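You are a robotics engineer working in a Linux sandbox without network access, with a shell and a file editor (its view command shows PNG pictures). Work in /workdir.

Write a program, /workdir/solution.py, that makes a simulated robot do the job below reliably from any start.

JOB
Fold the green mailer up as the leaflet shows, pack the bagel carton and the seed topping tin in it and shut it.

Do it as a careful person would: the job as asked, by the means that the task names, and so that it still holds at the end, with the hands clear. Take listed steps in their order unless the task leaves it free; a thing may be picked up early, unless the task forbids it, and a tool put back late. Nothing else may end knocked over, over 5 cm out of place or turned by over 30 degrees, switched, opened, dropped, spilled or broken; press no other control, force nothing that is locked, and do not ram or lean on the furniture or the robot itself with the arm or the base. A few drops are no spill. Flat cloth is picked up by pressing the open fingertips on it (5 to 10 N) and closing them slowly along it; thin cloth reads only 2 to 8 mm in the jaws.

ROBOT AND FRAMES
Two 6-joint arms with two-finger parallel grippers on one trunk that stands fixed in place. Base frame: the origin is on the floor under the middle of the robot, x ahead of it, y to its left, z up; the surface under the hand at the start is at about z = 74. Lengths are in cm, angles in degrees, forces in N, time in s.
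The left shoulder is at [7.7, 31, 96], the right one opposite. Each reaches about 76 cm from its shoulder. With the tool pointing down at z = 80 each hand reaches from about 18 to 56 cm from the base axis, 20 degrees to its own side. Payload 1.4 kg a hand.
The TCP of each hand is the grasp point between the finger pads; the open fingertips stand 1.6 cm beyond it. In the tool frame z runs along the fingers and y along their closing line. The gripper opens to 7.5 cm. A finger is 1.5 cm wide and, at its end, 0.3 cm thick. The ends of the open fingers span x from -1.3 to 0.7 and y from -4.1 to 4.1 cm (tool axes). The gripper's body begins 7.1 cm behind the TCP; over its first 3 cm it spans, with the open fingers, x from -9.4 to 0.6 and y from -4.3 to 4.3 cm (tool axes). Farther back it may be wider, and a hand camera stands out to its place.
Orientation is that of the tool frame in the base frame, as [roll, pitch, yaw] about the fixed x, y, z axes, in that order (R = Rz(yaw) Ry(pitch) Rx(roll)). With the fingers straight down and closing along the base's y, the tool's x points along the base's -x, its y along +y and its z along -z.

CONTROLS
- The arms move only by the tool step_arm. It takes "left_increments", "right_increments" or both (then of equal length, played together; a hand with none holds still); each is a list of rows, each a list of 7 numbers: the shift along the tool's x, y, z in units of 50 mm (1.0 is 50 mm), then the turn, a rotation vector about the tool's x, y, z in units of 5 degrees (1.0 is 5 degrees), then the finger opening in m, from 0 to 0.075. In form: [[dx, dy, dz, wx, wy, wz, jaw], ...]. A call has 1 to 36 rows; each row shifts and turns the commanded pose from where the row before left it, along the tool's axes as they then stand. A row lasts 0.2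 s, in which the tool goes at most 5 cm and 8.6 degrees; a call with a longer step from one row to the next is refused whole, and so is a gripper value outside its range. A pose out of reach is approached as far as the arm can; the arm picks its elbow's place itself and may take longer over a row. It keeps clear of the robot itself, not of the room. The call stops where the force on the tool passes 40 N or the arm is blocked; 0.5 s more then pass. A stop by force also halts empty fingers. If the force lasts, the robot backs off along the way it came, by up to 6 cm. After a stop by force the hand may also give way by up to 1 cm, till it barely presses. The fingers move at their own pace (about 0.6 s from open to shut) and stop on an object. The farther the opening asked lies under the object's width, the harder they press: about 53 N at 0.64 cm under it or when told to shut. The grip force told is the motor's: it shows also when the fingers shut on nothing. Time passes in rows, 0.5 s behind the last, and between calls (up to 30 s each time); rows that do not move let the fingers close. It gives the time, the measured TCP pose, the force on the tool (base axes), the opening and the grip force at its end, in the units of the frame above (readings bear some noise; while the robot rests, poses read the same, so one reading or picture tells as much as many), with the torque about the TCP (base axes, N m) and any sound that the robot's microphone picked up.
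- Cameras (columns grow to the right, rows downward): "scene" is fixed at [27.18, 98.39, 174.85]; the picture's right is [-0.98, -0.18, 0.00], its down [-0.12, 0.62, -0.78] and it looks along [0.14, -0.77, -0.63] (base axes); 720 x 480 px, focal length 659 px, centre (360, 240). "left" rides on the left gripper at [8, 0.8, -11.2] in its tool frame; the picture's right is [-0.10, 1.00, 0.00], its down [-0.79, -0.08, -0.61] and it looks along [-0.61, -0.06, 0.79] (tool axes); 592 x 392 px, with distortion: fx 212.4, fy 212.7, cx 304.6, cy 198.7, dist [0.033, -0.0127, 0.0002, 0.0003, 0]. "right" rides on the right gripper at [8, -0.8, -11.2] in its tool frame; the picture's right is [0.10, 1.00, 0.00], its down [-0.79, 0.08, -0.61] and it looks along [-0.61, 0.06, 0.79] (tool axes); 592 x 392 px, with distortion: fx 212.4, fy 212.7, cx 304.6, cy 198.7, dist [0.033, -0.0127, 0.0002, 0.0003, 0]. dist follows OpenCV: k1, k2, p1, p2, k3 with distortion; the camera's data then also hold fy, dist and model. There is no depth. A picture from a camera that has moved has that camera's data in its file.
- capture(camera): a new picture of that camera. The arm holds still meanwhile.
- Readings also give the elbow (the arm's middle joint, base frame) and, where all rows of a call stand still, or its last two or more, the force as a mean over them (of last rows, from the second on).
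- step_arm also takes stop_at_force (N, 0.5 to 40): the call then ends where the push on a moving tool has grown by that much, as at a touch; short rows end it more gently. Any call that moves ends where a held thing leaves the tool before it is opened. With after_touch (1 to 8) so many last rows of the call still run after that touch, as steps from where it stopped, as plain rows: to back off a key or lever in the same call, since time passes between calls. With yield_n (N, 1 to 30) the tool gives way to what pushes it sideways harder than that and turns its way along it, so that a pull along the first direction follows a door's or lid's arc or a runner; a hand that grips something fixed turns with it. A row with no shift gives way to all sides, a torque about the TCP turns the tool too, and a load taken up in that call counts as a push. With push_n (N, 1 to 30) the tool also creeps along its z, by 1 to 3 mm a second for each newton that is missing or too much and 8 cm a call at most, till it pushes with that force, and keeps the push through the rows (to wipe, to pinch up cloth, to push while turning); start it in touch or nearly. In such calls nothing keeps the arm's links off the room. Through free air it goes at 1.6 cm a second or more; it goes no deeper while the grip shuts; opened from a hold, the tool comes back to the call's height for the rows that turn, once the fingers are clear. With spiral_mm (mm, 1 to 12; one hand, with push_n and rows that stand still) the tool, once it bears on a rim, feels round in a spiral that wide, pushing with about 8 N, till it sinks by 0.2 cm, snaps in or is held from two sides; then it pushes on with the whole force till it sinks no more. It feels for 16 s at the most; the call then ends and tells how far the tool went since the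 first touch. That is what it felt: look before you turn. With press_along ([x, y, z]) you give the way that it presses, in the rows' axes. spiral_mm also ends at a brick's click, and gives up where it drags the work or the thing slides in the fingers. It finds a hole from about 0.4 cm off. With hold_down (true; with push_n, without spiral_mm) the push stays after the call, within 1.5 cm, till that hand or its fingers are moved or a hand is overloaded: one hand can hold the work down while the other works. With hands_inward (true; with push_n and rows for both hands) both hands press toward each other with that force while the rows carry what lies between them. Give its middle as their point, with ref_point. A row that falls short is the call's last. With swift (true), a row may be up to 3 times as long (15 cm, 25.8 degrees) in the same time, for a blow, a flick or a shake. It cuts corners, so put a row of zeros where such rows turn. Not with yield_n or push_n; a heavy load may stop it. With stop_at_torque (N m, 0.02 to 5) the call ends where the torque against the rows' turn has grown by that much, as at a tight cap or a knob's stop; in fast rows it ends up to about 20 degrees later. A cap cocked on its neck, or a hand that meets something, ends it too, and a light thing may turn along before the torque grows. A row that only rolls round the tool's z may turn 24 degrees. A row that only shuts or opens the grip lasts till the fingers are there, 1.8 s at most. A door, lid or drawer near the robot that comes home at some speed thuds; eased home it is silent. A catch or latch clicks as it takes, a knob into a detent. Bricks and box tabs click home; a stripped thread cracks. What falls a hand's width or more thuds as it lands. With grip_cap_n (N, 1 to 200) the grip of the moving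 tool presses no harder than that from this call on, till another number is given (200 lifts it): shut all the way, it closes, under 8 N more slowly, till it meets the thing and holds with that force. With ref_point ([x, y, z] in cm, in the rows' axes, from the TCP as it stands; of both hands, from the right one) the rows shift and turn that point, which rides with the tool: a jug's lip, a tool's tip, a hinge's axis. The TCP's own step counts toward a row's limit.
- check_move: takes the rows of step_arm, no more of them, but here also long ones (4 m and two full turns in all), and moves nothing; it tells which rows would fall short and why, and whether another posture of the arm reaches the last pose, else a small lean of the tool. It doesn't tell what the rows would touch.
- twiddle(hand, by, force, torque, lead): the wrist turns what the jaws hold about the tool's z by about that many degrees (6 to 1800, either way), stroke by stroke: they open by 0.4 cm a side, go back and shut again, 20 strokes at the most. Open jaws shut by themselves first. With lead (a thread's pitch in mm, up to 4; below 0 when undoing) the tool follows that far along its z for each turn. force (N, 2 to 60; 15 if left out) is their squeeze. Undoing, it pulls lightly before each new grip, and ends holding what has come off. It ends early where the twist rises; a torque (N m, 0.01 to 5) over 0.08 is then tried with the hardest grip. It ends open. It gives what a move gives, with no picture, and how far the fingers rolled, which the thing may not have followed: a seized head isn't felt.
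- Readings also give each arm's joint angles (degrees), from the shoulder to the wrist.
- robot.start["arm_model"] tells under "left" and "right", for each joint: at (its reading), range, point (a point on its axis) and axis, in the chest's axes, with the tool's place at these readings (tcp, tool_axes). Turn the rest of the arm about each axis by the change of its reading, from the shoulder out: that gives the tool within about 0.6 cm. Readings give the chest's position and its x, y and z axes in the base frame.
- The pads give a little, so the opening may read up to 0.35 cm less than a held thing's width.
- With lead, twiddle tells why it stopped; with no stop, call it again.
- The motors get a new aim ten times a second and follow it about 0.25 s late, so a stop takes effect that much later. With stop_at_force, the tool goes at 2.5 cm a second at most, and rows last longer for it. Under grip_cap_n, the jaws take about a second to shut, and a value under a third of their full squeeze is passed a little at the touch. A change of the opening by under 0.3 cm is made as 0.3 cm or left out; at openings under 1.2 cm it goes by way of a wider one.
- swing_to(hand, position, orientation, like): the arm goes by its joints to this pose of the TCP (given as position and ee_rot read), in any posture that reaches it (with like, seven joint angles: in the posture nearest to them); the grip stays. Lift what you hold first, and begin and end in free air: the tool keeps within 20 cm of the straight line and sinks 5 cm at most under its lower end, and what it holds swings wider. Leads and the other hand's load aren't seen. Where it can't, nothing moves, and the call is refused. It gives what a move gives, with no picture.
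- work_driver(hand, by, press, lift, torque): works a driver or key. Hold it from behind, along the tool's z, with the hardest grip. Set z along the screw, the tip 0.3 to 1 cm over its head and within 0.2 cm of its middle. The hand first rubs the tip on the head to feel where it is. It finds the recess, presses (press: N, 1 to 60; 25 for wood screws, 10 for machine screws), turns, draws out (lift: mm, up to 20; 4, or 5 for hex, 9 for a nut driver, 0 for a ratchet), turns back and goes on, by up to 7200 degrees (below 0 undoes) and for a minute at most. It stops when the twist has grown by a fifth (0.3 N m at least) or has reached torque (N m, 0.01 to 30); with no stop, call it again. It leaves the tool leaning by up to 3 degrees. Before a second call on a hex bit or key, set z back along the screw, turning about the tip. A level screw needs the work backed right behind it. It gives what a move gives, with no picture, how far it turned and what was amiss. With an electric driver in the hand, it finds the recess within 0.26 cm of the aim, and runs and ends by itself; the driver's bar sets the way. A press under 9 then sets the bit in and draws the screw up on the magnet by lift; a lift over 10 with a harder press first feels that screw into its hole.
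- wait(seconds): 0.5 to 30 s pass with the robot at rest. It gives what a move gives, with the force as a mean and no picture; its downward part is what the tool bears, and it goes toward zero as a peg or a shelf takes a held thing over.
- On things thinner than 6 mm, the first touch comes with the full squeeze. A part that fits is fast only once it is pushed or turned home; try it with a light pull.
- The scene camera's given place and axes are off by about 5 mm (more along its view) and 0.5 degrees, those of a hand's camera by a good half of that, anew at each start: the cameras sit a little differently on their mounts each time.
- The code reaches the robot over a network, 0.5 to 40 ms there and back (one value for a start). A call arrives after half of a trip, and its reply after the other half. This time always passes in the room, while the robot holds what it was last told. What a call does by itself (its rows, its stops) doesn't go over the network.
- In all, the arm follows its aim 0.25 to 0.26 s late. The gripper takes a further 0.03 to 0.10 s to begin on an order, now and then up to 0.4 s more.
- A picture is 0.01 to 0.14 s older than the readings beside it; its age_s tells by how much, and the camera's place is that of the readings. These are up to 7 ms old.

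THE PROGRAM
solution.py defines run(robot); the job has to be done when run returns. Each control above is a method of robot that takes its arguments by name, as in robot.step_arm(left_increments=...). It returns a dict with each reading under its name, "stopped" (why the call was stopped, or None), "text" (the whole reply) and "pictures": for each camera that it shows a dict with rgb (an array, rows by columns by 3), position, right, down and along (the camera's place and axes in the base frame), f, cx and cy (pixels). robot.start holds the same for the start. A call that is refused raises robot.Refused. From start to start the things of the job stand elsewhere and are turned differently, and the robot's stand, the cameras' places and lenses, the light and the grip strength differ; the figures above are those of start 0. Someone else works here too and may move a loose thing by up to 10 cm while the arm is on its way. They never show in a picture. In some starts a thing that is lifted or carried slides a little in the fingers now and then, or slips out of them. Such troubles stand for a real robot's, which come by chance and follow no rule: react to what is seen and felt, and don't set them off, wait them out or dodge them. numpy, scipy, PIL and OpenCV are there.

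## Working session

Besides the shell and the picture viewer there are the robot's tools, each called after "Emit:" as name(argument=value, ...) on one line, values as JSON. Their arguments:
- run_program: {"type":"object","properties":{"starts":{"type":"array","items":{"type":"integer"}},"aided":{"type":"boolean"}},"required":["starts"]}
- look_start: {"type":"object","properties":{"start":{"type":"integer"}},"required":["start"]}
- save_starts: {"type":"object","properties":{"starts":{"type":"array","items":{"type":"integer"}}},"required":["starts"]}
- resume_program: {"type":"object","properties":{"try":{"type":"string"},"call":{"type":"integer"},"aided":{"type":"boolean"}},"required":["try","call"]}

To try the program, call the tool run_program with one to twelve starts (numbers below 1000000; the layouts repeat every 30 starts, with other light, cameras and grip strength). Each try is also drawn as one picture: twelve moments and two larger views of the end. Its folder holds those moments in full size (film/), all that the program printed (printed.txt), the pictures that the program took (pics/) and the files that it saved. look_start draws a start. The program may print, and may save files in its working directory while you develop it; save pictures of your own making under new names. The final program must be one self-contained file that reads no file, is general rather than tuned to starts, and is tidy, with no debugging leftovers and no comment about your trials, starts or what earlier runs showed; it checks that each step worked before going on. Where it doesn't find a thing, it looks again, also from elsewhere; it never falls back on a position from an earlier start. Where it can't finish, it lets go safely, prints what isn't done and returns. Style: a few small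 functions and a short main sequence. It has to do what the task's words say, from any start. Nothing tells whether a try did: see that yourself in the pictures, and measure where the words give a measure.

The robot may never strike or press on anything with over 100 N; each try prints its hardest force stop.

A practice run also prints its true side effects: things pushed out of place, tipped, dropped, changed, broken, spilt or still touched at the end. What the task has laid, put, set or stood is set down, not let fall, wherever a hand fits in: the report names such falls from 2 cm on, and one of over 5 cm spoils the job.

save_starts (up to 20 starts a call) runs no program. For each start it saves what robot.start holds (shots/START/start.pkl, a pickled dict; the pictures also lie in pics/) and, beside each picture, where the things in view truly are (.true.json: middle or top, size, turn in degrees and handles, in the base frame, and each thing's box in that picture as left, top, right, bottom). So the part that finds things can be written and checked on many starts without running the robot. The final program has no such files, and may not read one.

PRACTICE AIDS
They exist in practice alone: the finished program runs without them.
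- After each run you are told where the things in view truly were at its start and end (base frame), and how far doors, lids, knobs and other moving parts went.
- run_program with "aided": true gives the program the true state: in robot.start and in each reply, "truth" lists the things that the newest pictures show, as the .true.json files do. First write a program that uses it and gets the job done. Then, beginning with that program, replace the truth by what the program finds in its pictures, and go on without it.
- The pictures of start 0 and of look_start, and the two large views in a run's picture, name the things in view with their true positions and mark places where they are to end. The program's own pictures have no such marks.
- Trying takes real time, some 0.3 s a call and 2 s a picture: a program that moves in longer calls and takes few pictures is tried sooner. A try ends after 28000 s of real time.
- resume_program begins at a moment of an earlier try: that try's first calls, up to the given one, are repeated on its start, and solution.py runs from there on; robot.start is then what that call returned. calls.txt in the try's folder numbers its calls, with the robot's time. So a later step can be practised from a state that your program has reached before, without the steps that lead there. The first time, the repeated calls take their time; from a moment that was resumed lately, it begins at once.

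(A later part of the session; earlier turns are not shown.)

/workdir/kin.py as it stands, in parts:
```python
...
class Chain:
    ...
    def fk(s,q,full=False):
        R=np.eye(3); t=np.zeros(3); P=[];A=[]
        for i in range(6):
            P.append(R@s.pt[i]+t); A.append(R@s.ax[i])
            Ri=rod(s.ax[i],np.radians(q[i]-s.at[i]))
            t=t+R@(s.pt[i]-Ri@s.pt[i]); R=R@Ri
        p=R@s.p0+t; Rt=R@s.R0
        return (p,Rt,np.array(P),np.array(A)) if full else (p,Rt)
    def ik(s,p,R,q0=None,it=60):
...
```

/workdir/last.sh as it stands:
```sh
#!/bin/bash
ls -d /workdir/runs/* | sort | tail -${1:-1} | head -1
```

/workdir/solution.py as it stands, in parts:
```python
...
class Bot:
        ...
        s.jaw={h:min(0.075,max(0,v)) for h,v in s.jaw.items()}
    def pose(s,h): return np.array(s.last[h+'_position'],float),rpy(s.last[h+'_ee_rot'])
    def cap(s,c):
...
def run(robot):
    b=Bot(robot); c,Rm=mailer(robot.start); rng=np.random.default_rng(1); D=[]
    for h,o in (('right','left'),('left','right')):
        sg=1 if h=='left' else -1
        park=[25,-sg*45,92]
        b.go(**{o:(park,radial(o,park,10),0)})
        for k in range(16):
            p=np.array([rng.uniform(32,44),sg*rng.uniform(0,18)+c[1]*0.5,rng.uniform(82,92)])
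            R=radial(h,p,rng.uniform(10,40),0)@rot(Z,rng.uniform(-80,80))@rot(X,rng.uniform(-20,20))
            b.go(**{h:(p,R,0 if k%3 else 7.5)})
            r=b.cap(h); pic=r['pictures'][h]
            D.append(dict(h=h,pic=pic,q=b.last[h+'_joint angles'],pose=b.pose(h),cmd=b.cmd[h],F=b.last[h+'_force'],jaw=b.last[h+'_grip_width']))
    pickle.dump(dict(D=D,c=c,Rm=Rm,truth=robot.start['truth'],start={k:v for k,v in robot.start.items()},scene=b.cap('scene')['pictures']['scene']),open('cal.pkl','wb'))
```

```bash
cd /workdir; cat > tmp/cal3.py <<'EOF'
import sys; sys.path.insert(0,'/workdir')
from tools import *; from kin import *
np.set_printoptions(precision=2,suppress=True,linewidth=200)
RES=pickle.load(open('tmp/cal.pkl','rb'))
for s,C in RES.items():
    for h in ['left','right']:
        ch=Chain(h,C['start']); D=[d for d in C['D'] if d['h']==h]
        prev=None;E=[];Sg=[];M=[]
        for d in D:
            q=np.array(d['q'])[IDX]; qc,e=ch.ik(*d['cmd'],q); p,R=ch.fk(q); M.append(p-d['pose'][0])
            if prev is not None:
                if s==1 and h=='right': print((qc-prev).round(0),q-qc,d['F'])
                E.append(q-qc); Sg.append(np.sign(qc-prev)*(abs(qc-prev)>4))
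            prev=q
        E=np.array(E);Sg=np.array(Sg)
        o=[]
        for j in range(6):
            k=Sg[:,j]!=0; A=np.c_[Sg[k,j],np.ones(k.sum())]; x=np.linalg.lstsq(A,E[k,j],rcond=None)[0]; o.append([*x,(E[k,j]-A@x).std()])
        o=np.array(o); print(s,h,'fric',o[:,0],'bias',o[:,1],'sd',o[:,2],'fk err',np.abs(M).max(0))
EOF
python3 tmp/cal3.py
```

```text
1 left fric [-0.27 -0.81 -0.48 -0.62 -0.53 -0.52] bias [-0.13  0.21 -0.19  0.13 -0.16 -0.03] sd [0.1  0.2  0.3  0.35 0.16 0.1 ] fk err [0.06 0.06 0.07]
[  5.  28. -55.  54.   2.  65.] [-0.03 -0.77  0.67 -0.7   0.54 -0.32] [-5.7, -2.2, -0.7]
[  4. -24.  41. -27.  -1. -90.] [-0.24  0.81 -0.8   0.88  0.72  0.7 ] [6.0, 2.4, -1.2]
[ 18.   9. -22.  17.  21.  59.] [-0.27 -0.87  0.84 -0.63 -0.51 -0.39] [0.2, -2.4, -0.4]
[-15.  -1.  13. -27.  -5. -52.] [ 0.27  0.29 -0.03  0.51  0.4   0.57] [0.7, 3.2, 0.3]
[ 11.   3. -12.  13.   1.  69.] [-0.27 -0.46  0.5  -0.31 -0.43 -0.35] [-4.0, -3.7, -0.9]
[-6.  0.  1. 20. -4.  4.] [ 0.42 -0.13  0.01 -0.54  0.84 -0.21] [2.9, 3.8, 0.1]
[  1.  -1.  -6. -11.  -2. -21.] [-0.23  0.41  0.28  0.82  0.37  0.6 ] [2.7, 3.1, -1.1]
[  0. -30.  45. -32.   5. -45.] [ 0.03  0.38 -0.84  0.89 -0.56  0.48] [2.8, 3.6, 0.2]
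[ -4.  15. -20.   9. -22.  92.] [ 0.17 -0.45 -0.64  1.09  0.34 -0.69] [-4.5, -0.3, 1.9]
[-1.  7. -0. -8. -6. -7.] [ 0.15 -0.53 -0.02  0.39  0.31  0.46] [-2.0, 0.0, 0.9]
[  3. -19.  14.   4.  15. -96.] [-0.39  0.15 -0.3   0.71 -1.    0.3 ] [4.2, 2.2, 0.8]
[ -6.  51. -69.  53.  11.  81.] [ 0.15 -0.67  0.06  0.01  0.59 -0.72] [1.4, 0.8, 1.3]
[-23. -27.  43. -37. -28.   4.] [ 0.33  0.63 -0.31  0.32  0.74 -0.32] [4.1, 0.3, -1.1]
[ 27.  23. -42.  30.   4. -55.] [-0.36 -0.9   0.85 -0.69 -0.77  0.45] [-6.1, -4.6, -2.1]
[  3.  -0.  11.  -6.   6. -15.] [-0.36  0.04 -1.17  1.17 -0.7   0.39] [4.8, 3.6, 2.1]
1 right fric [-0.26 -0.6  -0.47 -0.42 -0.51 -0.48] bias [ 0.03 -0.1  -0.11  0.29  0.02  0.01] sd [0.11 0.2  0.45 0.51 0.41 0.15] fk err [0.05 0.06 0.07]
21 left fric [-0.22 -0.69 -0.4  -0.57 -0.53 -0.39] bias [ 0.11  0.08 -0.09  0.25  0.08  0.15] sd [0.1  0.24 0.35 0.34 0.09 0.14] fk err [0.05 0.04 0.04]
21 right fric [-0.27 -0.77 -0.61 -0.54 -0.4  -0.43] bias [-0.04 -0.04  0.12  0.21  0.1   0.07] sd [0.13 0.23 0.28 0.37 0.32 0.18] fk err [0.04 0.05 0.05]
4 left fric [-0.24 -0.77 -0.39 -0.56 -0.5  -0.58] bias [ 0.05  0.08  0.03  0.13 -0.04  0.13] sd [0.09 0.15 0.35 0.37 0.17 0.14] fk err [0.05 0.07 0.09]
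4 right fric [-0.26 -0.63 -0.49 -0.51 -0.44 -0.44] bias [ 0.01 -0.1   0.03  0.31  0.13  0.08] sd [0.13 0.2  0.34 0.4  0.35 0.16] fk err [0.07 0.06 0.04]
```

```bash
mkdir -p /workdir/src; cd /workdir/src; cat > a_head.py <<'EOF'
"""Folds a roll-end mailer from its flat blank, packs a carton and a tin in it and shuts it.

Lengths are in cm, angles in degrees.  Points on the mailer are (u, v, w): u to the right along
the front wall, v from the front wall to the back wall, w up, from the middle of its floor.
"""
import cv2
import numpy as np
from scipy.ndimage import map_coordinates
from scipy.spatial.transform import Rotation

TABLE = 74.0
X, Y, Z = np.eye(3)
RAD = np.pi / 180


class Trouble(Exception):
    """The job cannot go on."""


def unit(a):
    a = np.asarray(a, float)
    return a / (np.linalg.norm(a, axis=-1, keepdims=True) + 1e-12)


def turn(axis, degrees):
    x, y, z = unit(axis)
    k = np.array([[0, -z, y], [z, 0, -x], [-y, x, 0]])
    return np.eye(3) + np.sin(degrees * RAD) * k + (1 - np.cos(degrees * RAD)) * k @ k


def rotation(vector):
    return turn(vector, np.linalg.norm(vector))


def rotvec(matrix):
    return cv2.Rodrigues(matrix)[0].ravel() / RAD


def frame(z, x):
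    """Tool axes with the fingers along z and the camera side as near to x as can be."""
    z = unit(z)
    x = unit(x - z * (z @ x))
    return np.c_[x, np.cross(z, x), z]


def wrap(degrees):
    return (degrees + 180) % 360 - 180

EOF
cat > b_arm.py <<'EOF'

# ---------------------------------------------------------------- arms

JOINTS = [0, 1, 3, 4, 5, 6]
FRICTION = np.array([0.25, 0.7, 0.55, 0.6, 0.5, 0.45])    # lag of each moving joint, degrees
STIFFNESS = np.array([80, 80, 80, 10, 10, 10]) * RAD      # N m per degree
SAG = np.array([0, 0.05, 0.05, 0.43, 0.45, 0])            # unread give, degrees per N m
MASSES = np.array([1.2, 1.0, 0.45, 0.4, 0.7])
TIP = np.array([0.1, 0.0, 1.6])                           # end of the shut fingers, tool axes


class Arm:
    """Kinematics of one arm, with the errors of its readings as far as they are known."""

    def __init__(self, side, start):
        model, chest = start["arm_model"][side], np.array(start["chest position"])
        self.side, self.sign = side, 1 if side == "right" else -1
        self.at = np.array(model["at"])[JOINTS]
        self.low, self.high = np.array(model["range"])[JOINTS].T + [[2.0], [-2.0]]
        self.points = np.array(model["point"])[JOINTS] + chest
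        self.axes = unit(np.array(model["axis"])[JOINTS])
        self.tcp = np.array(model["tcp"]) + chest
        self.tool = Rotation.from_matrix(np.array(model["tool_axes"]).T).as_matrix()
        self.offset, self.mount = np.zeros(6), np.zeros(6)
        self.read(start)
        self.aim, self.lead = self.q.copy(), np.zeros(6)
        self.command = self.reading
        self.jaw = min(start[side + "_grip_width"], 7.5)

    def chain(self, q):
        """Tool place and axes, and each joint's point and axis."""
        r, t, points, axes = np.eye(3), np.zeros(3), [], []
        for point, axis, angle in zip(self.points, self.axes, q - self.at):
            points.append(r @ point + t)
            axes.append(r @ axis)
            r = r @ turn(axis, angle)
            t = points[-1] - r @ point
        return r @ self.tcp + t, r @ self.tool, np.array(points), np.array(axes)

    def error(self, q):
        """True joint angles less the read ones."""
        p, r, points, axes = self.chain(q)
        centres = np.vstack([(points[1:4] + points[2:5]) / 2, points[5], p + r @ [-4, 0, -8]])
        moment = np.cumsum((centres * MASSES[:, None])[::-1], 0)[::-1]
        lever = moment - np.cumsum(MASSES[::-1])[::-1, None] * points[1:]
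        torque = -0.0981 * (lever[:, 1] * axes[1:, 0] - lever[:, 0] * axes[1:, 1])
        return self.offset + SAG * np.r_[0, torque]

    def jacobian(self, q, point):
        """Shift of a point on the tool and turn of the tool for a degree of each joint."""
        _, _, points, axes = self.chain(q)
        return np.vstack([np.cross(axes, point - points).T * RAD, axes.T])

    def solve(self, p, r, q, bounded=True):
        """Joint angles near q that put the model's tool at a pose, and by how far they miss."""
        for _ in range(25):
            now, axes_now, points, axes = self.chain(q)
            miss = np.r_[p - now, 0.25 * rotvec(r @ axes_now.T)]
            if np.linalg.norm(miss) < 0.005:
                break
            j = np.vstack([np.cross(axes, now - points).T * RAD, 0.25 * axes.T])
            step = j.T @ np.linalg.solve(j @ j.T + 1e-4 * np.eye(6), miss)
            q = q + step * min(1, 25 / np.abs(step).max())
            if bounded:
                q = np.clip(q, self.low, self.high)
        return q, np.linalg.norm(miss)

    def joints_for(self, tip, r, near):
        """Readings at which the fingertips truly are at a pose."""
        q, miss = self.solve(tip - r @ TIP, r, near + self.offset)
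        return np.clip(q - self.error(q - self.offset), self.low, self.high), miss

    def pose(self, q=None):
        """True place of the fingertips and true tool axes."""
        q = self.q if q is None else q
        p, r, _, _ = self.chain(q + self.error(q))
        return p + r @ TIP, r

    def read(self, reply):
        r = Rotation.from_euler("xyz", reply[self.side + "_ee_rot"], degrees=True).as_matrix()
        self.reading = np.array(reply[self.side + "_position"]), r
        rough = np.array(reply[self.side + "_joint angles"])[JOINTS]
        self.q = self.solve(*self.reading, rough, bounded=False)[0]
        self.force = np.array(reply[self.side + "_force"])
        self.width = reply[self.side + "_grip_width"]

    def facing(self, tip, pitch, roll=0):
        """Tool axes leaning out from the shoulder by pitch, the camera on the shoulder's side."""
        out = unit((tip - self.points[0]) * [1, 1, 0])
        return frame(out * np.sin(pitch * RAD) - Z * np.cos(pitch * RAD), -out - Z * 1e-3) @ turn(Z, roll)


class Hands:
    """Moves both arms along fingertip paths, making up for their friction and their errors."""

    def __init__(self, robot):
        self.robot = robot
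        self.left, self.right = Arm("left", robot.start), Arm("right", robot.start)
        self.arms = self.left, self.right
        self.heard = ""

    def line(self, arm, waypoints, speed=4.0, spin=7.0):
        """Joint rows through waypoints (tip, axes[, jaw[, force]]), in straight lines."""
        q, jaw, rows = arm.aim, arm.jaw, []
        p0, r0 = arm.pose(q)
        for p, r, *rest in waypoints:
            jaw = jaw if not rest or rest[0] is None else rest[0]
            force = rest[1] if len(rest) > 1 else None
            swing = rotvec(r @ r0.T)
            n = max(1, int(np.ceil(max(np.linalg.norm(p - p0) / speed, np.linalg.norm(swing) / spin) - 0.01)))
            for k in np.arange(1, n + 1) / n:
                q, miss = arm.joints_for(p0 + k * (p - p0), rotation(k * swing) @ r0, q)
                if miss > 0.3:
                    note(f"MISS {arm.side} {miss:.1f} at {p0 + k * (p - p0)} q {q}")
                rows.append((q, jaw, force))
            p0, r0 = p, r
        return rows

    def swing(self, arm, tip, r, jaw=None):
        """Joint rows straight through joint space to a pose."""
        goal, miss = arm.joints_for(tip, r, np.r_[arm.aim[0], 30, 90, 40, 90, 0])
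        if miss > 0.3:
            note(f"MISS swing {arm.side} {miss:.1f} at {tip} q {goal}")
        n = int(np.abs(goal - arm.aim).max() / 5) + 1
        return [(arm.aim + (goal - arm.aim) * k / n, arm.jaw if jaw is None else jaw, None) for k in range(1, n + 1)]

    def play(self, plans, **options):
        """Runs joint rows {arm: [(q, jaw, force)]}; the shorter plan waits at its end."""
        poses = {}
        for arm, rows in plans.items():
            poses[arm], at = [], arm.q.copy()
            for q, jaw, force in rows:
                moving = np.abs(q - at) > 0.08
                arm.lead = np.where(moving, np.sign(q - at) * FRICTION, arm.lead)
                at = np.where(moving, q, at)
                goal = q + arm.lead
                if force is not None:
                    goal = goal + np.asarray(force) @ arm.jacobian(q, arm.pose(q)[0])[:3] / RAD / 100 / STIFFNESS
                poses[arm].append((*arm.chain(np.clip(goal, arm.low - 1, arm.high + 1))[:2], jaw))
                arm.aim, arm.jaw = q, jaw
        self.send(poses, **options)

    def send(self, poses, **options):
        rows = {arm: [] for arm in poses}
        for i in range(max(map(len, poses.values()))):
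            goals = {arm: path[min(i, len(path) - 1)] for arm, path in poses.items()}
            n = 1 + int(max(max(np.linalg.norm(p - arm.command[0]) / 4.8,
                                np.linalg.norm(rotvec(arm.command[1].T @ r)) / 8.3) for arm, (p, r, _) in goals.items()))
            for arm, (p, r, jaw) in goals.items():
                p0, r0 = arm.command
                spin = rotvec(r0.T @ r) / n
                for k in range(n):
                    shift = (r0 @ rotation(k * spin)).T @ (p - p0) / n
                    rows[arm].append([*map(float, shift / 5), *map(float, spin / 5), float(jaw) / 100])
                arm.command = p, r
        for i in range(0, max(map(len, rows.values())), 36):
            reply = self.robot.step_arm(**{arm.side + "_increments": r[i:i + 36] for arm, r in rows.items()}, **options)
            for arm in self.arms:
                arm.read(reply)
            self.heard += reply["text"]
            trace(self, reply, list(poses))
            if reply["stopped"]:
                for arm in poses:
                    arm.command, arm.aim = arm.reading, arm.q.copy()
                break

    def go(self, arm, *waypoints, **pace):
        self.play({arm: self.line(arm, waypoints, **pace)})

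    def settle(self, *arms, within=0.15):
        """Repeats the last aim until the fingertips are there."""
        for _ in range(3):
            off = [a for a in arms if np.linalg.norm(a.pose()[0] - a.pose(a.aim)[0]) > within]
            if not off:
                break
            self.play({a: [(a.aim, a.jaw, None)] for a in off})

EOF
cat > c_flat.py <<'EOF'

# ---------------------------------------------------------------- the blank

CARD = 0.3
HALF = [(0, -10.9), (0.75, -11.2), (1.05, -11.95), (9.0, -11.95), (9.0, -11.7), (11.8, -11.55), (14.25, -10.25),
        (14.25, -6.4), (13.9, -5.9), (15.63, -5.75), (15.63, -5.4), (22.45, -5.1), (22.45, 5.1), (15.63, 5.4),
        (15.63, 5.75), (13.9, 5.9), (14.25, 6.4), (14.25, 10.25), (11.8, 11.55), (9.0, 11.75), (8.4, 12.2),
        (9.5, 12.55), (10.7, 13.2), (11.8, 14.2), (12.8, 15.5), (13.65, 17.0), (13.65, 20.25), (8.22, 22.25),
        (8.22, 22.93), (7.8, 22.93), (7.8, 26.6), (7.65, 27.37), (7.21, 28.01), (6.57, 28.45), (5.8, 28.6)]
OUTLINE = np.array(HALF + [(-u, v) for u, v in HALF[:0:-1]])


def along_edges(polygon, step=0.5):
    """Points on a counter-clockwise polygon's longer sides, and the outward normals there."""
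    points, normals = [], []
    for a, b in zip(polygon, np.roll(polygon, -1, 0)):
        length = np.linalg.norm(b - a)
        if length > 0.9:
            n, d = max(1, int((length - 0.5) / step)), (b - a) / length
            for k in range(n):
                points.append([*(a + d * (0.25 + (k + 0.5) / n * (length - 0.5))), 0])
                normals.append([d[1], -d[0], 0])
    return np.array(points), np.array(normals)


RIM, RIM_NORMALS = along_edges(OUTLINE)


class View:
    """A picture with its camera; the camera's pose follows the calibration."""

    def __init__(self, name, picture, arm):
        self.name, self.picture, self.arm = name, picture, arm
        self.given = np.array(picture["position"]), np.array([picture[k] for k in ("right", "down", "along")]).T
        self.place, self.axes = self.given
        smooth = cv2.GaussianBlur(picture["rgb"].astype(np.float32), (0, 0), 0.7)
        self.rgb, self.red = smooth, smooth[..., 0].copy()
        self.green = (smooth @ np.float32([-0.6, 1, -0.4])) / (smooth.sum(-1) + 30)
        if arm:
            self.q, self.tool = arm.q.copy(), arm.reading[1]

    def correct(self, errors):
        """Errors: the joints' offsets and the mount's shift and turn, or the fixed camera's shift and turn."""
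        place, axes = self.given
        if self.arm:
            p0, r0 = self.arm.chain(self.q)[:2]
            p1, r1 = self.arm.chain(self.q + self.arm.error(self.q) - self.arm.offset + errors[:6])[:2]
            self.place = p1 + r1 @ (r0.T @ (place - p0) + errors[6:9])
            self.axes = r1 @ rotation(errors[9:]) @ r0.T @ axes
            mount = np.kron(np.eye(2), r1)
            return np.hstack([self.arm.jacobian(self.q + errors[:6], self.place), mount])
        self.place, self.axes = place + errors[:3], rotation(errors[3:]) @ axes
        return np.eye(6)

    def project(self, points):
        d, c = (points - self.place) @ self.axes, self.picture
        xy = d[..., :2] / np.maximum(d[..., 2:], 1e-3)
        if "dist" in c:
            r2 = np.minimum((xy ** 2).sum(-1, keepdims=True), 3.2)
            xy = xy * (1 + c["dist"][0] * r2 + c["dist"][1] * r2 ** 2)
        return xy * [c["f"], c.get("fy", c["f"])] + [c["cx"] - 0.5, c["cy"] - 0.5]

    def sample(self, image, pixels):
        return map_coordinates(image, [pixels[..., 1], pixels[..., 0]], order=1, cval=np.nan)

    def find_edges(self, pixels, normals, reach):
        """How far along each normal green card gives way to something lighter, NaN where nowhere."""
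        s = np.arange(-reach - 4, reach + 4.01, 0.5)
        line = pixels[:, None] + s[:, None] * normals[:, None]
        green, red = self.sample(self.green, line), self.sample(self.red, line)
        rise = red[:, 10:-6] - red[:, 6:-10]
        fits = (green[:, :-16] > 0.055) & (green[:, 16:] < 0.04) & (red[:, 16:] > 1.5 * red[:, :-16])
        score = np.nan_to_num(np.where(fits, rise / (red[:, 16:] + 1), 0)) * (1 - 0.3 * np.abs(s[8:-8]) / reach)
        i, best = np.arange(len(pixels)), score.argmax(1)
        j = best.clip(1, score.shape[1] - 2)
        a, b, c = rise[i, j - 1], rise[i, j], rise[i, j + 1]
        found = s[8:-8][j] + 0.5 * np.clip(0.5 * (a - c) / np.minimum(a - 2 * b + c, -1e-6), -1, 1)
        return np.where((score[i, best] > 0.12) & (j == best), found, np.nan)


def place_of(pose):
    """Origin and axes of the mailer's frame for (x, y, yaw)."""
    return np.array([pose[0], pose[1], TABLE]), turn(Z, pose[2])


def spot_blank(views):
    """Rough (x, y, yaw) of the flat blank: its outline matched to a plan view of the table."""
    xs, ys = np.arange(-15, 110, 1.0), np.arange(-80, 80, 1.0)
    grid = np.stack([*np.meshgrid(xs, ys), np.full((len(ys), len(xs)), TABLE)], -1)
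    vote = 0
    for view in views:
        pixels = view.project(grid)
        green, red = view.sample(view.green, pixels), view.sample(view.red, pixels)
        vote = vote + (green > 0.055) * 1.0 - ((green < 0.03) & (red > 80)) * 1.0
    best = (-np.inf,)
    for yaw in range(-180, 180, 4):
        shape = np.zeros((71, 71), np.float32)
        corners = (OUTLINE @ turn(Z, yaw)[:2, :2].T + 35) * 16
        cv2.fillPoly(shape, [corners.round().astype(np.int32)], 1.0, shift=4)
        shape = 2 * shape - cv2.dilate(shape, np.ones((5, 5)))
        match = cv2.matchTemplate(np.clip(vote, -1, 1).astype(np.float32), shape, cv2.TM_CCORR)
        row, column = np.unravel_index(match.argmax(), match.shape)
        best = max(best, (match.max(), xs[column + 35], ys[row + 35], yaw))
    return np.array(best[1:]), best[0]


def rim_equations(view, pose, reach):
    """Edge misses of the flat blank in a view, and how the camera's shift and turn change them."""
    origin, axes = place_of(pose)
    points, normals = origin + RIM @ axes.T, RIM_NORMALS @ axes.T
    points[:, 2] += CARD * (((view.place - points) * normals).sum(1) < 0)
    pixels = view.project(points)
    slope = np.stack([view.project(points + 0.01 * e) - pixels for e in np.eye(3)], 1) / 0.01
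    tangent = np.einsum("ni,nij->nj", np.cross(Z, normals), slope)
    across = unit(tangent[:, ::-1] * [1, -1])
    across *= np.sign(np.einsum("ni,nij,nj->n", normals, slope, across))[:, None]
    miss = view.find_edges(pixels, across, reach)
    seen = np.isfinite(miss)
    pull = np.einsum("nij,nj->ni", slope, across)[seen]
    return miss[seen], -np.hstack([pull, np.cross(points[seen] - view.place, pull) * RAD])


class Eyes:
    """Takes pictures and keeps the errors of the arms and cameras, measured on the flat blank."""

    SLOTS = {"left": slice(0, 12), "right": slice(12, 24), "scene": slice(24, 30)}
    SPREAD = np.array([0.7, 1.0, 1.0, 3, 2, 3, 0.25, 0.25, 0.25, 0.35, 0.35, 0.35] * 2 + [0.6] * 3 + [0.5] * 3)
    PLAY = {"scene": np.array([0.03] * 3 + [0.02] * 3), "hand": np.array([0.1] * 3 + [0.2] * 3)}

    def __init__(self, hands):
        self.hands, self.errors, self.records = hands, np.zeros(30), []

    def take(self, name):
        picture = self.hands.robot.capture(camera=name)["pictures"][name]
        view = View(name, picture, getattr(self.hands, name, None))
        view.correct(self.errors[self.SLOTS[name]])
        keep(view)
        return view

    def lock_on(self, view, pose, spread):
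        """Moves the view's camera until the blank's outline fits; gives the fit's weight, or None."""
        total, prior = np.zeros(6), np.diag(1 / np.repeat(spread, 3) ** 2)
        for reach in (30, 20, 12, 8, 4, 3, 3):
            miss, slope = rim_equations(view, pose, reach)
            if len(miss) < 40:
                return None
            step, scale = np.zeros(6), reach / 5
            for _ in range(4):
                weight = 1 / (scale ** 2 + (miss - slope @ step) ** 2)
                normal = slope.T @ (slope * weight[:, None])
                step = np.linalg.solve(normal + prior, slope.T @ (weight * miss) - prior @ total)
            total += step
            view.place, view.axes = view.place + step[:3], rotation(step[3:]) @ view.axes
        return normal / 3 if np.median(np.abs(miss - slope @ step)) < 0.5 else None

    def calibrate(self, views, pose):
        """Fits the errors and the flat blank's pose to these views and to all earlier ones."""
        group = []
        for view in views:
            weight = self.lock_on(view, pose, (1.5, 3.0))
            if weight is not None:
                origin, axes = place_of(pose)
                noise = np.linalg.inv(weight + 1e-6 * np.eye(6)) + np.diag(self.PLAY["hand" if view.arm else "scene"] ** 2)
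                group.append((view, axes.T @ (view.place - origin), axes.T @ view.axes, np.linalg.inv(noise)))
        if not group:
            return None
        self.records.append((np.array(pose, float), group))
        for _ in range(4):
            size = 30 + 3 * len(self.records)
            normal = np.diag(np.r_[1 / self.SPREAD ** 2, np.full(size - 30, 1e-3)])
            right = np.r_[-self.errors / self.SPREAD ** 2, np.zeros(size - 30)]
            for i, (at, records) in enumerate(self.records):
                origin, axes = place_of(at)
                for view, place, tilt, weight in records:
                    slope = np.zeros((6, size))
                    slope[:, self.SLOTS[view.name]] = view.correct(self.errors[self.SLOTS[view.name]])
                    slope[:, 30 + 3 * i:33 + 3 * i] = -np.c_[np.eye(6)[:, :2], np.r_[np.cross(Z, axes @ place) * RAD, Z]]
                    miss = np.r_[origin + axes @ place - view.place, rotvec(axes @ tilt @ view.axes.T)]
                    weight = weight / (1 + miss @ weight @ miss / 40)
                    normal += slope.T @ weight @ slope
                    right += slope.T @ weight @ miss
            step = np.linalg.solve(normal, right)
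            self.errors += step[:30]
            for i, (at, _) in enumerate(self.records):
                at += step[30 + 3 * i:33 + 3 * i]
        for arm in self.hands.arms:
            arm.offset = self.errors[self.SLOTS[arm.side]][:6].copy()
        note(f"calibrated on {len(group)}/{len(views)}", self.records[-1][0], self.errors)
        return self.records[-1][0].copy()

EOF
cat > dev.py <<'EOF'

import pickle, time, os
np.set_printoptions(precision=2, suppress=True, linewidth=250)
LOG = open('log.txt', 'w')
DEV = dict(n=0, truth={}, origin=None, views=[], dyn=[])
def note(*a): print(*a, file=LOG, flush=True)
def short(name): return ''.join(w[0] for w in name.split()[2:]).replace('w', '').replace('lid', 'l') or 'M'
def digest(reply):
    if 'truth' not in reply: return ''
    o = []
    for t in reply['truth']:
        DEV['truth'][t['name']] = t
        if t['name'] == 'green mailer':
            o.insert(0, 'M(%.1f %.1f %.0f%s)' % (*t['centre'][:2], t['yaw'], ' tilt%d' % t['tilt'] if t['tilt'] else ''))
        elif abs(t.get('now', 0)) > 0.9: o.append(''.join(w[0] for w in t['name'].split()[2:]) + '=%.0f' % t['now'])
    return ' '.join(o[:1] + sorted(o[1:]))
def local(p):
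    if DEV['origin'] is None: return p
    o, r = place_of(DEV['origin']); return (p - o) @ r
def fmt(a, d=1): return '(' + ' '.join('%.*f' % (d, x) for x in a) + ')'
def trace(hands, reply, arms):
    DEV['n'] += 1
    s = ''
    for a in arms:
        p = a.pose()[0]; e = local(p) - local(a.pose(a.aim)[0])
        s += f" {a.side[0].upper()}{fmt(local(p))} e{fmt(e)} F{fmt(local(a.force) - local(0 * X), 0)} j{a.width:.1f}"
        DEV['dyn'].append((a.side, a.q.copy(), a.command, a.force, reply[a.side + '_ft_torque']))
    extra = [l for l in reply['text'].split('\n') if not l.startswith(('time_s', 'left_', 'right_', 'chest', 'left joints', 'right joints'))]
    note(DEV['n'], 't%.0f' % reply['time_s'] + s, digest(reply), reply['stopped'] or '', extra or '')
def keep(view):
    DEV['n'] += 1
    DEV['views'].append(dict(n=DEV['n'], name=view.name, picture=view.picture, place=view.place, axes=view.axes, truth=dict(DEV['truth'])))
def true_pose():
    m = DEV['truth']['green mailer']; return np.array([*m['centre'][:2], m['yaw']])
def save(name, *things):
    hands = things[0]; robot = hands.robot; hands.robot = None
    data = dict(n=DEV['n'], arms=[dict(a.__dict__) for a in hands.arms], errors=things[1].errors, rest=things[2:], origin=DEV['origin'])
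    pickle.dump(data, open(name + '.pkl', 'wb')); hands.robot = robot
    note('SAVED', name, 'at call', DEV['n'])
def restore(robot, path):
    data = pickle.load(open(path, 'rb'))
    hands = Hands.__new__(Hands); hands.robot = robot; hands.heard = ''; arms = []
    for d in data['arms']:
        a = Arm.__new__(Arm); a.__dict__.update(d); arms.append(a)
    hands.left, hands.right = hands.arms = tuple(arms)
    eyes = Eyes(hands); eyes.errors = data['errors']; DEV['n'] = data['n']; DEV['origin'] = data['origin']; digest(robot.start)
    return (hands, eyes, *data['rest'])
def finish():
    pickle.dump(dict(views=DEV['views'], dyn=DEV['dyn']), open('dev.pkl', 'wb'))

EOF
cat > x1.py <<'EOF'
def survey(hands, eyes):
    hands.play({a: hands.swing(a, np.array([22, -a.sign * 42, 92.]), a.facing(np.array([22, -a.sign * 42, 92.]), 10), 0) for a in hands.arms})
    views = [eyes.take('scene')]
    pose, score = spot_blank(views); note('spot', pose, score)
    c = place_of(pose)[0]
    for shots in [(18, 14, 25, 0), (14, 12, 20, 60), (14, 10, 35, -60), (10, 9, 5, 0)]:
        back, up, pitch, roll = shots
        plans = {}
        for a in hands.arms:
            p = c + unit((a.points[0] - c) * [1, 1, 0]) * back + Z * up
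            plans[a] = hands.swing(a, p, a.facing(p, pitch, roll * a.sign))
        hands.play(plans)
        views += [eyes.take(a.side) for a in hands.arms]
    return eyes.calibrate(views, pose)

def run(robot):
    digest(robot.start)
    hands = Hands(robot); eyes = Eyes(hands); L, R = hands.arms
    pose = survey(hands, eyes); DEV['origin'] = pose
    o, ax = place_of(pose); W = lambda u, v, w: o + ax @ [u, v, w]; U, V = ax[:, 0], ax[:, 1]
    rl = L.facing(W(-4, 0, 0), 15); rr = frame(-U * np.sin(35 * RAD) - Z * np.cos(35 * RAD), -V)
    hands.play({L: hands.line(L, [(W(-4, 0, 6), rl, 0)]), R: hands.line(R, [(W(24, 0, 6), rr, 0)])})
    hands.settle(L, R)
    save('cal', hands, eyes, pose)
    for w in [1.5, 1, 0.7, 0.5, 0.3, 0.1, -0.1, -0.3, -0.6]:
        hands.play({L: hands.line(L, [(W(-4, 0, w), rl)]), R: hands.line(R, [(W(24, 0, w), rr)])})
    finish()
EOF
cat > ../mk.sh <<'EOF'
#!/bin/bash
cd /workdir/src; cat a_head.py b_arm.py c_flat.py dev.py "$@" > ../solution.py; python3 -m py_compile ../solution.py
EOF
chmod +x ../mk.sh; ../mk.sh x1.py
```

```text
(no output)
```

Emit:
run_program(starts=[21], aided=true)

```text
start 21: the program ran to its end; ended at 29 s after 27 calls; force stops 1, the hardest at 41 N; side effects: post box is still touched; picture: runs/007_start21/film.png
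truly, at the start (base frame, cm): green mailer middle [36.9, 1.4, 74.1], turned -62.0 degrees; bagel carton middle [38.1, 30.0, 75.1], turned -174.0 degrees; green mailer inside top [37.2, 1.6, 74.3], turned -62.0 degrees; seed topping tin middle [36.8, -31.8, 74.8], turned 65.0 degrees; green mailer right front ear middle [34.6, -12.8, 74.1], turned to -0.0 degrees (shut 90.0, open 0.0); green mailer front wall middle [29.1, -2.7, 74.1], turned to 0.0 degrees (shut 90.0, open 0.0); green mailer right outer wall middle [42.7, -9.7, 74.1], turned to -0.0 degrees (shut 90.0, open 0.0); green mailer right wall top middle [44.3, -12.8, 74.1], turned to 0.0 degrees (shut 90.0, open 0.0); green mailer left outer wall middle [31.0, 12.4, 74.1], turned to -0.0 degrees (shut 90.0, open 0.0); green mailer left wall top middle [29.4, 15.5, 74.1], turned to 0.0 degrees (shut 90.0, open 0.0); green mailer right inner wall middle [45.9, -15.8, 74.1], turned to 0.0 degrees (shut 90.0, open 0.0); green mailer left inner wall middle [27.8, 18.5, 74.1], turned to 0.0 degrees (shut 90.0, open 0.0); green mailer left front ear middle [23.8, 7.5, 74.1], turned to -0.0 degrees (shut 90.0, open 0.0); green mailer left back ear middle [39.2, 15.6, 74.1], turned to 0.0 degrees (shut 90.0, open 0.0); green mailer right back ear middle [49.9, -4.8, 74.1], turned to 0.0 degrees (shut 90.0, open 0.0); green mailer back wall middle [44.7, 5.5, 74.1], turned to -0.0 degrees (shut 90.0, open 0.0)
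truly, at the end (base frame, cm): green mailer middle [36.4, 0.8, 74.1], turned -65.0 degrees; bagel carton middle [38.1, 30.0, 75.1], turned -174.0 degrees; green mailer inside top [36.8, 1.0, 74.3], turned -65.0 degrees; green mailer right inner wall middle [44.5, -16.8, 74.2], turned to 0.0 degrees (shut 90.0, open 0.0); green mailer left outer wall middle [31.2, 12.2, 74.2], turned to 0.0 degrees (shut 90.0, open 0.0); green mailer right wall top middle [43.1, -13.7, 74.2], turned to -0.0 degrees (shut 90.0, open 0.0); green mailer back wall middle [44.4, 4.5, 74.1], turned to -0.0 degrees (shut 90.0, open 0.0); green mailer front wall middle [28.4, -2.8, 74.2], turned to 0.0 degrees (shut 90.0, open 0.0); green mailer left back ear middle [39.5, 14.9, 74.2], turned to 0.0 degrees (shut 90.0, open 0.0); green mailer left front ear middle [23.8, 7.7, 74.2], turned to 0.0 degrees (shut 90.0, open 0.0); green mailer left wall top middle [29.8, 15.4, 74.2], turned to 0.0 degrees (shut 90.0, open 0.0); green mailer right outer wall middle [41.6, -10.5, 74.2], turned to 0.0 degrees (shut 90.0, open 0.0); green mailer right back ear middle [49.1, -6.0, 74.2], turned to 0.0 degrees (shut 90.0, open 0.0); green mailer left inner wall middle [28.4, 18.5, 74.2], turned to -0.0 degrees (shut 90.0, open 0.0); green mailer right front ear middle [33.3, -13.2, 74.2], turned to 0.0 degrees (shut 90.0, open 0.0); green mailer lid middle [52.3, 8.1, 74.1], turned to 0.0 degrees (shut 90.0, open 0.0)
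truly, parts that move: green mailer right front ear turns from 90 (shut) to 0 (open) degrees: -0 at the start, -0 to -0 on the way, 0 at the end; green mailer front wall turns from 90 (shut) to 0 (open) degrees: 0 at the start, 0 to 0 on the way, 0 at the end; green mailer right outer wall turns from 90 (shut) to 0 (open) degrees: -0 at the start, -0 to -0 on the way, 0 at the end; green mailer right wall top turns from 90 (shut) to 0 (open) degrees: 0 at the start, 0 to 0 on the way, -0 at the end; green mailer left outer wall turns from 90 (shut) to 0 (open) degrees: -0 at the start, -0 to -0 on the way, 0 at the end; green mailer left wall top turns from 90 (shut) to 0 (open) degrees: 0 at the start, 0 to 0 on the way, 0 at the end; green mailer right inner wall turns from 90 (shut) to 0 (open) degrees: 0 at the start, 0 to 0 on the way, 0 at the end; green mailer left inner wall turns from 90 (shut) to 0 (open) degrees: 0 at the start, 0 to 0 on the way, -0 at the end
```

```bash
cd /workdir; d=$(./last.sh); cut -c1-260 $d/log.txt; tail -5 $d/printed.txt; tail -3 $d/calls.txt
```

```text
1 t4 L(21.7 42.0 92.1) e(-0.3 -0.0 0.1) F(2 0 1) j0.0 R(21.9 -42.1 91.9) e(-0.1 -0.1 -0.1) F(2 0 2) j0.0 M(36.9 1.4 -62)  
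spot [ 36.   1. -60.] 1178.0
3 t8 L(22.7 13.4 88.1) e(-0.4 -0.1 0.1) F(3 -1 0) j0.0 R(23.6 -12.1 88.0) e(0.1 -0.2 -0.0) F(4 3 2) j0.0 M(36.9 1.4 -62)  
6 t10 L(25.8 10.8 85.9) e(-0.1 0.1 -0.1) F(-4 1 1) j0.0 R(26.4 -9.0 86.0) e(0.1 0.1 -0.0) F(-2 0 -0) j0.0 M(36.9 1.4 -62)  
9 t15 L(25.9 10.8 84.0) e(-0.0 0.0 -0.0) F(2 -1 -1) j0.0 R(26.2 -9.1 84.0) e(-0.0 -0.1 0.0) F(4 3 0) j0.0 M(36.9 1.4 -62)  
12 t17 L(27.0 9.5 83.4) e(-1.8 1.6 0.4) F(-3 2 0) j0.0 R(27.8 -7.4 83.3) e(-1.3 -1.2 0.3) F(-4 -4 -0) j0.0 M(36.9 1.4 -62)  ['left hand out of reach, approached as far as the arm can: row 6 (row 6: the arm would meet the other arm; short by 0.4 cm and 6.0 degr
calibrated on 9/9 [ 36.31   0.81 -63.61] [ 2.04 -1.39  1.02 -1.95  1.79  0.07 -0.01 -0.03 -0.08  0.05 -0.01  0.02 -0.73  0.43 -0.62  3.69  1.78 -2.76  0.47 -0.05  0.08 -0.2   0.42 -0.03  0.82 -0.02 -0.02 -0.08 -0.56 -1.08]
15 t19 L(-4.5 -4.2 8.5) e(-0.5 -4.2 2.5) F(-3 -1 1) j0.0 R(16.7 7.5 10.6) e(-7.3 7.5 4.6) F(-5 -17 -4) j0.0 M(36.9 1.4 -62)  ['right hand out of reach, approached as far as the arm can: row 7 (row 7: joint 4 at its end (1 is at the shoulder); short by 2.6 cm a
16 t20 L(-4.5 -4.0 8.6) e(-0.5 -4.0 2.6) F(-5 -1 -0) j0.0 R(17.0 9.2 9.8) e(-7.0 9.2 3.8) F(-5 -18 -5) j0.0 M(36.9 1.4 -62)  
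17 t20 L(-4.5 -3.9 8.6) e(-0.5 -3.9 2.6) F(-4 -1 -0) j0.0 R(17.1 9.7 9.7) e(-6.9 9.7 3.7) F(-6 -19 -4) j0.0 M(36.9 1.4 -62)  
18 t21 L(-4.5 -3.9 8.6) e(-0.5 -3.9 2.6) F(-4 -1 1) j0.0 R(17.1 9.6 9.2) e(-6.9 9.6 3.2) F(-6 -17 -6) j0.0 M(36.9 1.4 -62)  
SAVED cal at call 18
19 t22 L(-3.5 -3.3 4.8) e(0.6 -3.3 3.3) F(5 3 -4) j0.0 R(16.7 10.2 3.0) e(-7.3 10.2 1.5) F(-5 -27 2) j0.0 M(36.9 1.4 -62) stopped in row 2 (right hand): the force on the tool passed its limit at 41 N (the readings are from after the stop); the commanded pose i
20 t24 L(-3.9 0.1 1.4) e(0.1 0.1 0.4) F(-8 -4 2) j0.0 R(22.9 -1.1 0.2) e(-1.1 -1.1 -0.8) F(7 15 -2) j0.0 M(36.4 0.8 -65)  ['stops so far: 1, the hardest at 41 N']
21 t25 L(-3.7 0.1 1.1) e(0.3 0.1 0.4) F(-5 -1 2) j0.0 R(24.0 -0.0 0.8) e(0.0 -0.0 0.1) F(4 10 -2) j0.0 M(36.4 0.8 -65)  ['stops so far: 1, the hardest at 41 N']
22 t26 L(-3.8 0.2 0.9) e(0.2 0.2 0.4) F(1 -0 2) j0.0 R(23.9 -0.3 0.3) e(-0.1 -0.3 -0.2) F(2 6 0) j0.0 M(36.4 0.8 -65)  ['stops so far: 1, the hardest at 41 N']
23 t26 L(-4.0 -0.1 0.7) e(0.0 -0.1 0.4) F(1 1 2) j0.0 R(24.0 -0.2 0.1) e(0.0 -0.2 -0.2) F(-8 -12 3) j0.0 M(36.4 0.8 -65)  ['stops so far: 1, the hardest at 41 N']
24 t27 L(-3.9 0.0 0.5) e(0.1 0.0 0.4) F(-5 -2 2) j0.0 R(24.1 -0.0 0.3) e(0.1 -0.0 0.2) F(-1 -2 1) j0.0 M(36.4 0.8 -65)  ['stops so far: 1, the hardest at 41 N']
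25 t28 L(-3.7 0.1 0.5) e(0.3 0.1 0.6) F(-2 -1 3) j0.0 R(23.9 -0.3 -0.3) e(-0.1 -0.3 -0.2) F(-3 -6 3) j0.0 M(36.4 0.8 -65)  ['stops so far: 1, the hardest at 41 N']
26 t28 L(-3.7 0.1 0.5) e(0.3 0.1 0.8) F(-4 -1 4) j0.0 R(24.0 -0.1 -0.3) e(-0.0 -0.1 -0.0) F(-0 -1 1) j0.0 M(36.4 0.8 -65)  ['stops so far: 1, the hardest at 41 N']
27 t29 L(-3.7 0.1 0.4) e(0.3 0.1 1.0) F(0 0 7) j0.0 R(24.1 -0.1 -0.4) e(0.1 -0.1 0.2) F(7 11 1) j0.0 M(36.4 0.8 -65)  ['stops so far: 1, the hardest at 41 N']
25 27.7 s step_arm
26 28.4 s step_arm
27 29.1 s step_arm
```

```bash
cd /workdir; d=$(./last.sh); grep -o "\['.*" $d/log.txt | head -3;  grep -o "stopped in.*" $d/log.txt; cat > tmp/k.py <<'EOF'
import sys; sys.path.insert(0,'/workdir')
from kin import *
np.set_printoptions(precision=2,suppress=True,linewidth=200)
D=pickle.load(open(sys.argv[1]+'/dev.pkl','rb'))['dyn']
for side,q,cmd,F,T in D[:8]:
    ch=Chain(side); qc,_=ch.ik(*cmd,q); p,R,P,A=ch.fk(q,True)
    J=np.vstack([np.cross(A,p-P).T/100,A.T]); tau=J.T@np.r_[F,T]
    print(side,q,qc-q,tau,-tau/np.radians(qc-q))
EOF
python3 tmp/k.py $d
```

```text
['left hand out of reach, approached as far as the arm can: row 6 (row 6: the arm would meet the other arm; short by 0.4 cm and 6.0 degrees)']
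['right hand out of reach, approached as far as the arm can: row 7 (row 7: joint 4 at its end (1 is at the shoulder); short by 2.6 cm and 5.0 degrees)']
['stops so far: 1, the hardest at 41 N', 'stopped in row 2 (right hand): the force on the tool passed its limit at 41 N (the readings are from after the stop); the commanded pose is now the measured one']
stopped in row 2 (right hand): the force on the tool passed its limit at 41 N (the readings are from after the stop); the commanded pose is now the measured one ['stops so far: 1, the hardest at 41 N', 'stopped in row 2 (right hand): the force on the tool passed its limit at 41 N (the readings are from after the stop); the commanded pose is now the measured one']
left [-36.56 -15.94 126.82  58.62  90.84   0.24] [-0.57 -0.35  0.45 -0.93 -0.34 -0.72] [ 0.19 -0.23 -0.85 -0.48 -0.16  0.1 ] [ 18.99 -37.37 109.04 -29.87 -27.93   7.66]
right [-37.32 -15.68 126.96  58.02  89.85  -0.81] [ 0.19 -0.58  0.31 -0.35 -0.36  0.33] [ 0.26 -0.33 -0.89 -0.41 -0.25  0.12] [-80.15 -32.84 166.07 -66.69 -40.38 -20.47]
left [ 44.31 -20.75 141.42  33.53  89.19  -0.44] [-0.01 -0.2   0.39 -0.89  0.33  0.02] [-0.23 -0.17 -0.8  -0.57  0.13 -0.13] [-1996.32   -48.8    116.82   -36.57   -23.16   372.78]
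right [ 45.71 -16.73 139.02  31.81  90.64   1.09] [ 0.51 -0.58  0.41 -0.45 -0.11 -0.6 ] [-0.22 -0.55 -1.78 -1.04  0.14  0.01] [  25.31  -54.3   250.32 -133.22   71.75    0.88]
left [ 34.58  -6.76 137.04  29.62  86.61  51.22] [-0.15  0.46 -0.56 -0.74 -0.31  0.44] [ 0.56  0.28  1.38  1.05 -0.25 -0.14] [213.88 -35.05 141.72  81.34 -45.97  18.83]
right [ 37.    -3.64 134.19  28.61  86.71  51.62] [-0.14  0.54 -0.57 -0.11 -0.24  0.53] [ 0.61  0.32  0.78  0.52 -0.22 -0.05] [253.38 -33.95  78.6  259.   -52.31   5.53]
left [ 55.51 -15.26 155.67   4.27  96.54 -50.73] [ 0.31 -0.6   0.38 -0.48  0.6  -0.2 ] [-0.2  -0.09 -0.55 -0.39  0.06  0.04] [ 36.13  -8.23  82.88 -46.06  -6.03  11.14]
right [ 56.62 -11.61 153.02   3.12  96.19 -50.96] [ 0.35 -0.48  0.39 -0.55  0.53 -0.6 ] [-0.24 -0.55 -1.89 -1.04  0.08 -0.13] [  39.52  -65.16  278.29 -107.63   -8.31  -12.75]
```

View /workdir/runs/007_start21/film.png

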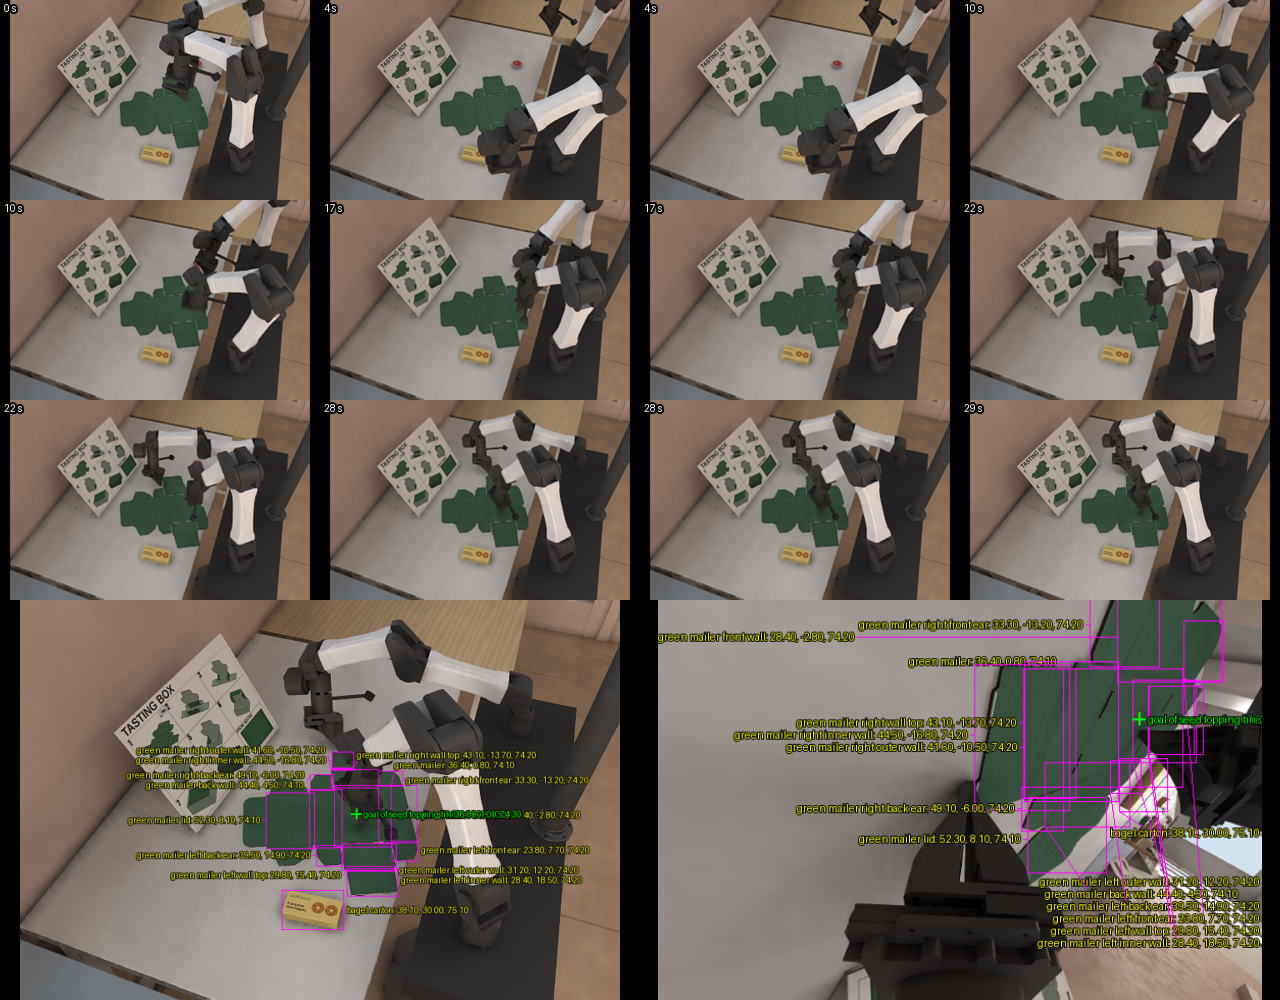

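```bash
cd /workdir/src; python3 - <<'EOF'
s=open('b_arm.py').read()
s=s.replace('''            if reply["stopped"]:
                for arm in poses:
                    arm.command, arm.aim = arm.reading, arm.q.copy()
                break
''','''            if reply["stopped"] or "out of reach" in reply["text"]:
                raise Trouble("desync")
''')
open('b_arm.py','w').write(s)
EOF
cat > survey.py <<'EOF'
def survey(hands, eyes):
    hands.play({a: hands.swing(a, np.array([22, -a.sign * 42, 92.]), a.facing(np.array([22, -a.sign * 42, 92.]), 10), 0) for a in hands.arms})
    views = [eyes.take('scene')]
    pose, score = spot_blank(views); note('spot', pose, score)
    c = place_of(pose)[0]
    for dx, dy, up, pitch, roll in [(-8, 22, 14, 25, 0), (4, 24, 10, 10, 60), (0, 16, 12, 35, -50), (-10, 16, 8, 15, 10)]:
        plans = {}
        for a in hands.arms:
            p = c + [dx, -a.sign * dy, up]
            plans[a] = hands.swing(a, p, a.facing(p, pitch, roll * a.sign))
        hands.play(plans)
        views += [eyes.take(a.side) for a in hands.arms]
    return eyes.calibrate(views, pose)
def run(robot):
    digest(robot.start)
    try: main(robot)
    except Trouble as e: note('TROUBLE', e)
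    finally: finish()
def lean(d, deg, x): return frame(unit(d) * np.sin(deg * RAD) - Z * np.cos(deg * RAD), x)
EOF
cat > x1.py <<'EOF'
def main(robot):
    hands = Hands(robot); eyes = Eyes(hands); L, R = hands.arms
    pose = survey(hands, eyes); DEV['origin'] = pose
    o, ax = place_of(pose); W = lambda u, v, w: o + ax @ [u, v, w]; U, V = ax[:, 0], ax[:, 1]
    rl = L.facing(W(-4, 0, 0), 25); rr = lean(-U, 35, -V)
    hands.play({L: hands.line(L, [(W(-4, 0, 6), rl, 0)]), R: hands.line(R, [(W(23.5, 0, 6), rr, 0)])})
    hands.settle(L, R)
    save('cal', hands, eyes, pose)
    for w in [1.0, 0.6, 0.3, 0.1]:
        hands.play({L: hands.line(L, [(W(-4, 0, w), rl)]), R: hands.line(R, [(W(23.5, 0, w), rr)])})
    hands.play({L: hands.line(L, [(W(-4, 0, 0.3), rl, 0, -10 * Z)]), R: hands.line(R, [(W(23.5, 0, 0), rr, 0, -1 * Z)])})
    eyes.take('right')
    for u in [23, 22.6, 22.3]:
        hands.go(R, (W(u, 0, 0.0), rr, 0, -1 * Z - 2 * U))
    eyes.take('right')
    for u, w in [(22.3, 0.1), (22.3, 0.3), (22.3, 0.6), (22.2, 1), (22, 1.5), (21.5, 2), (20.5, 2.5)]:
        hands.go(R, (W(u, 0, w), rr, 0, - 4 * U))
    eyes.take('right')
    hands.go(R, (W(24, 0, 2.5), rr, 0))
    eyes.take('right')
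EOF
../mk.sh survey.py x1.py
```

```text
(no output)
```

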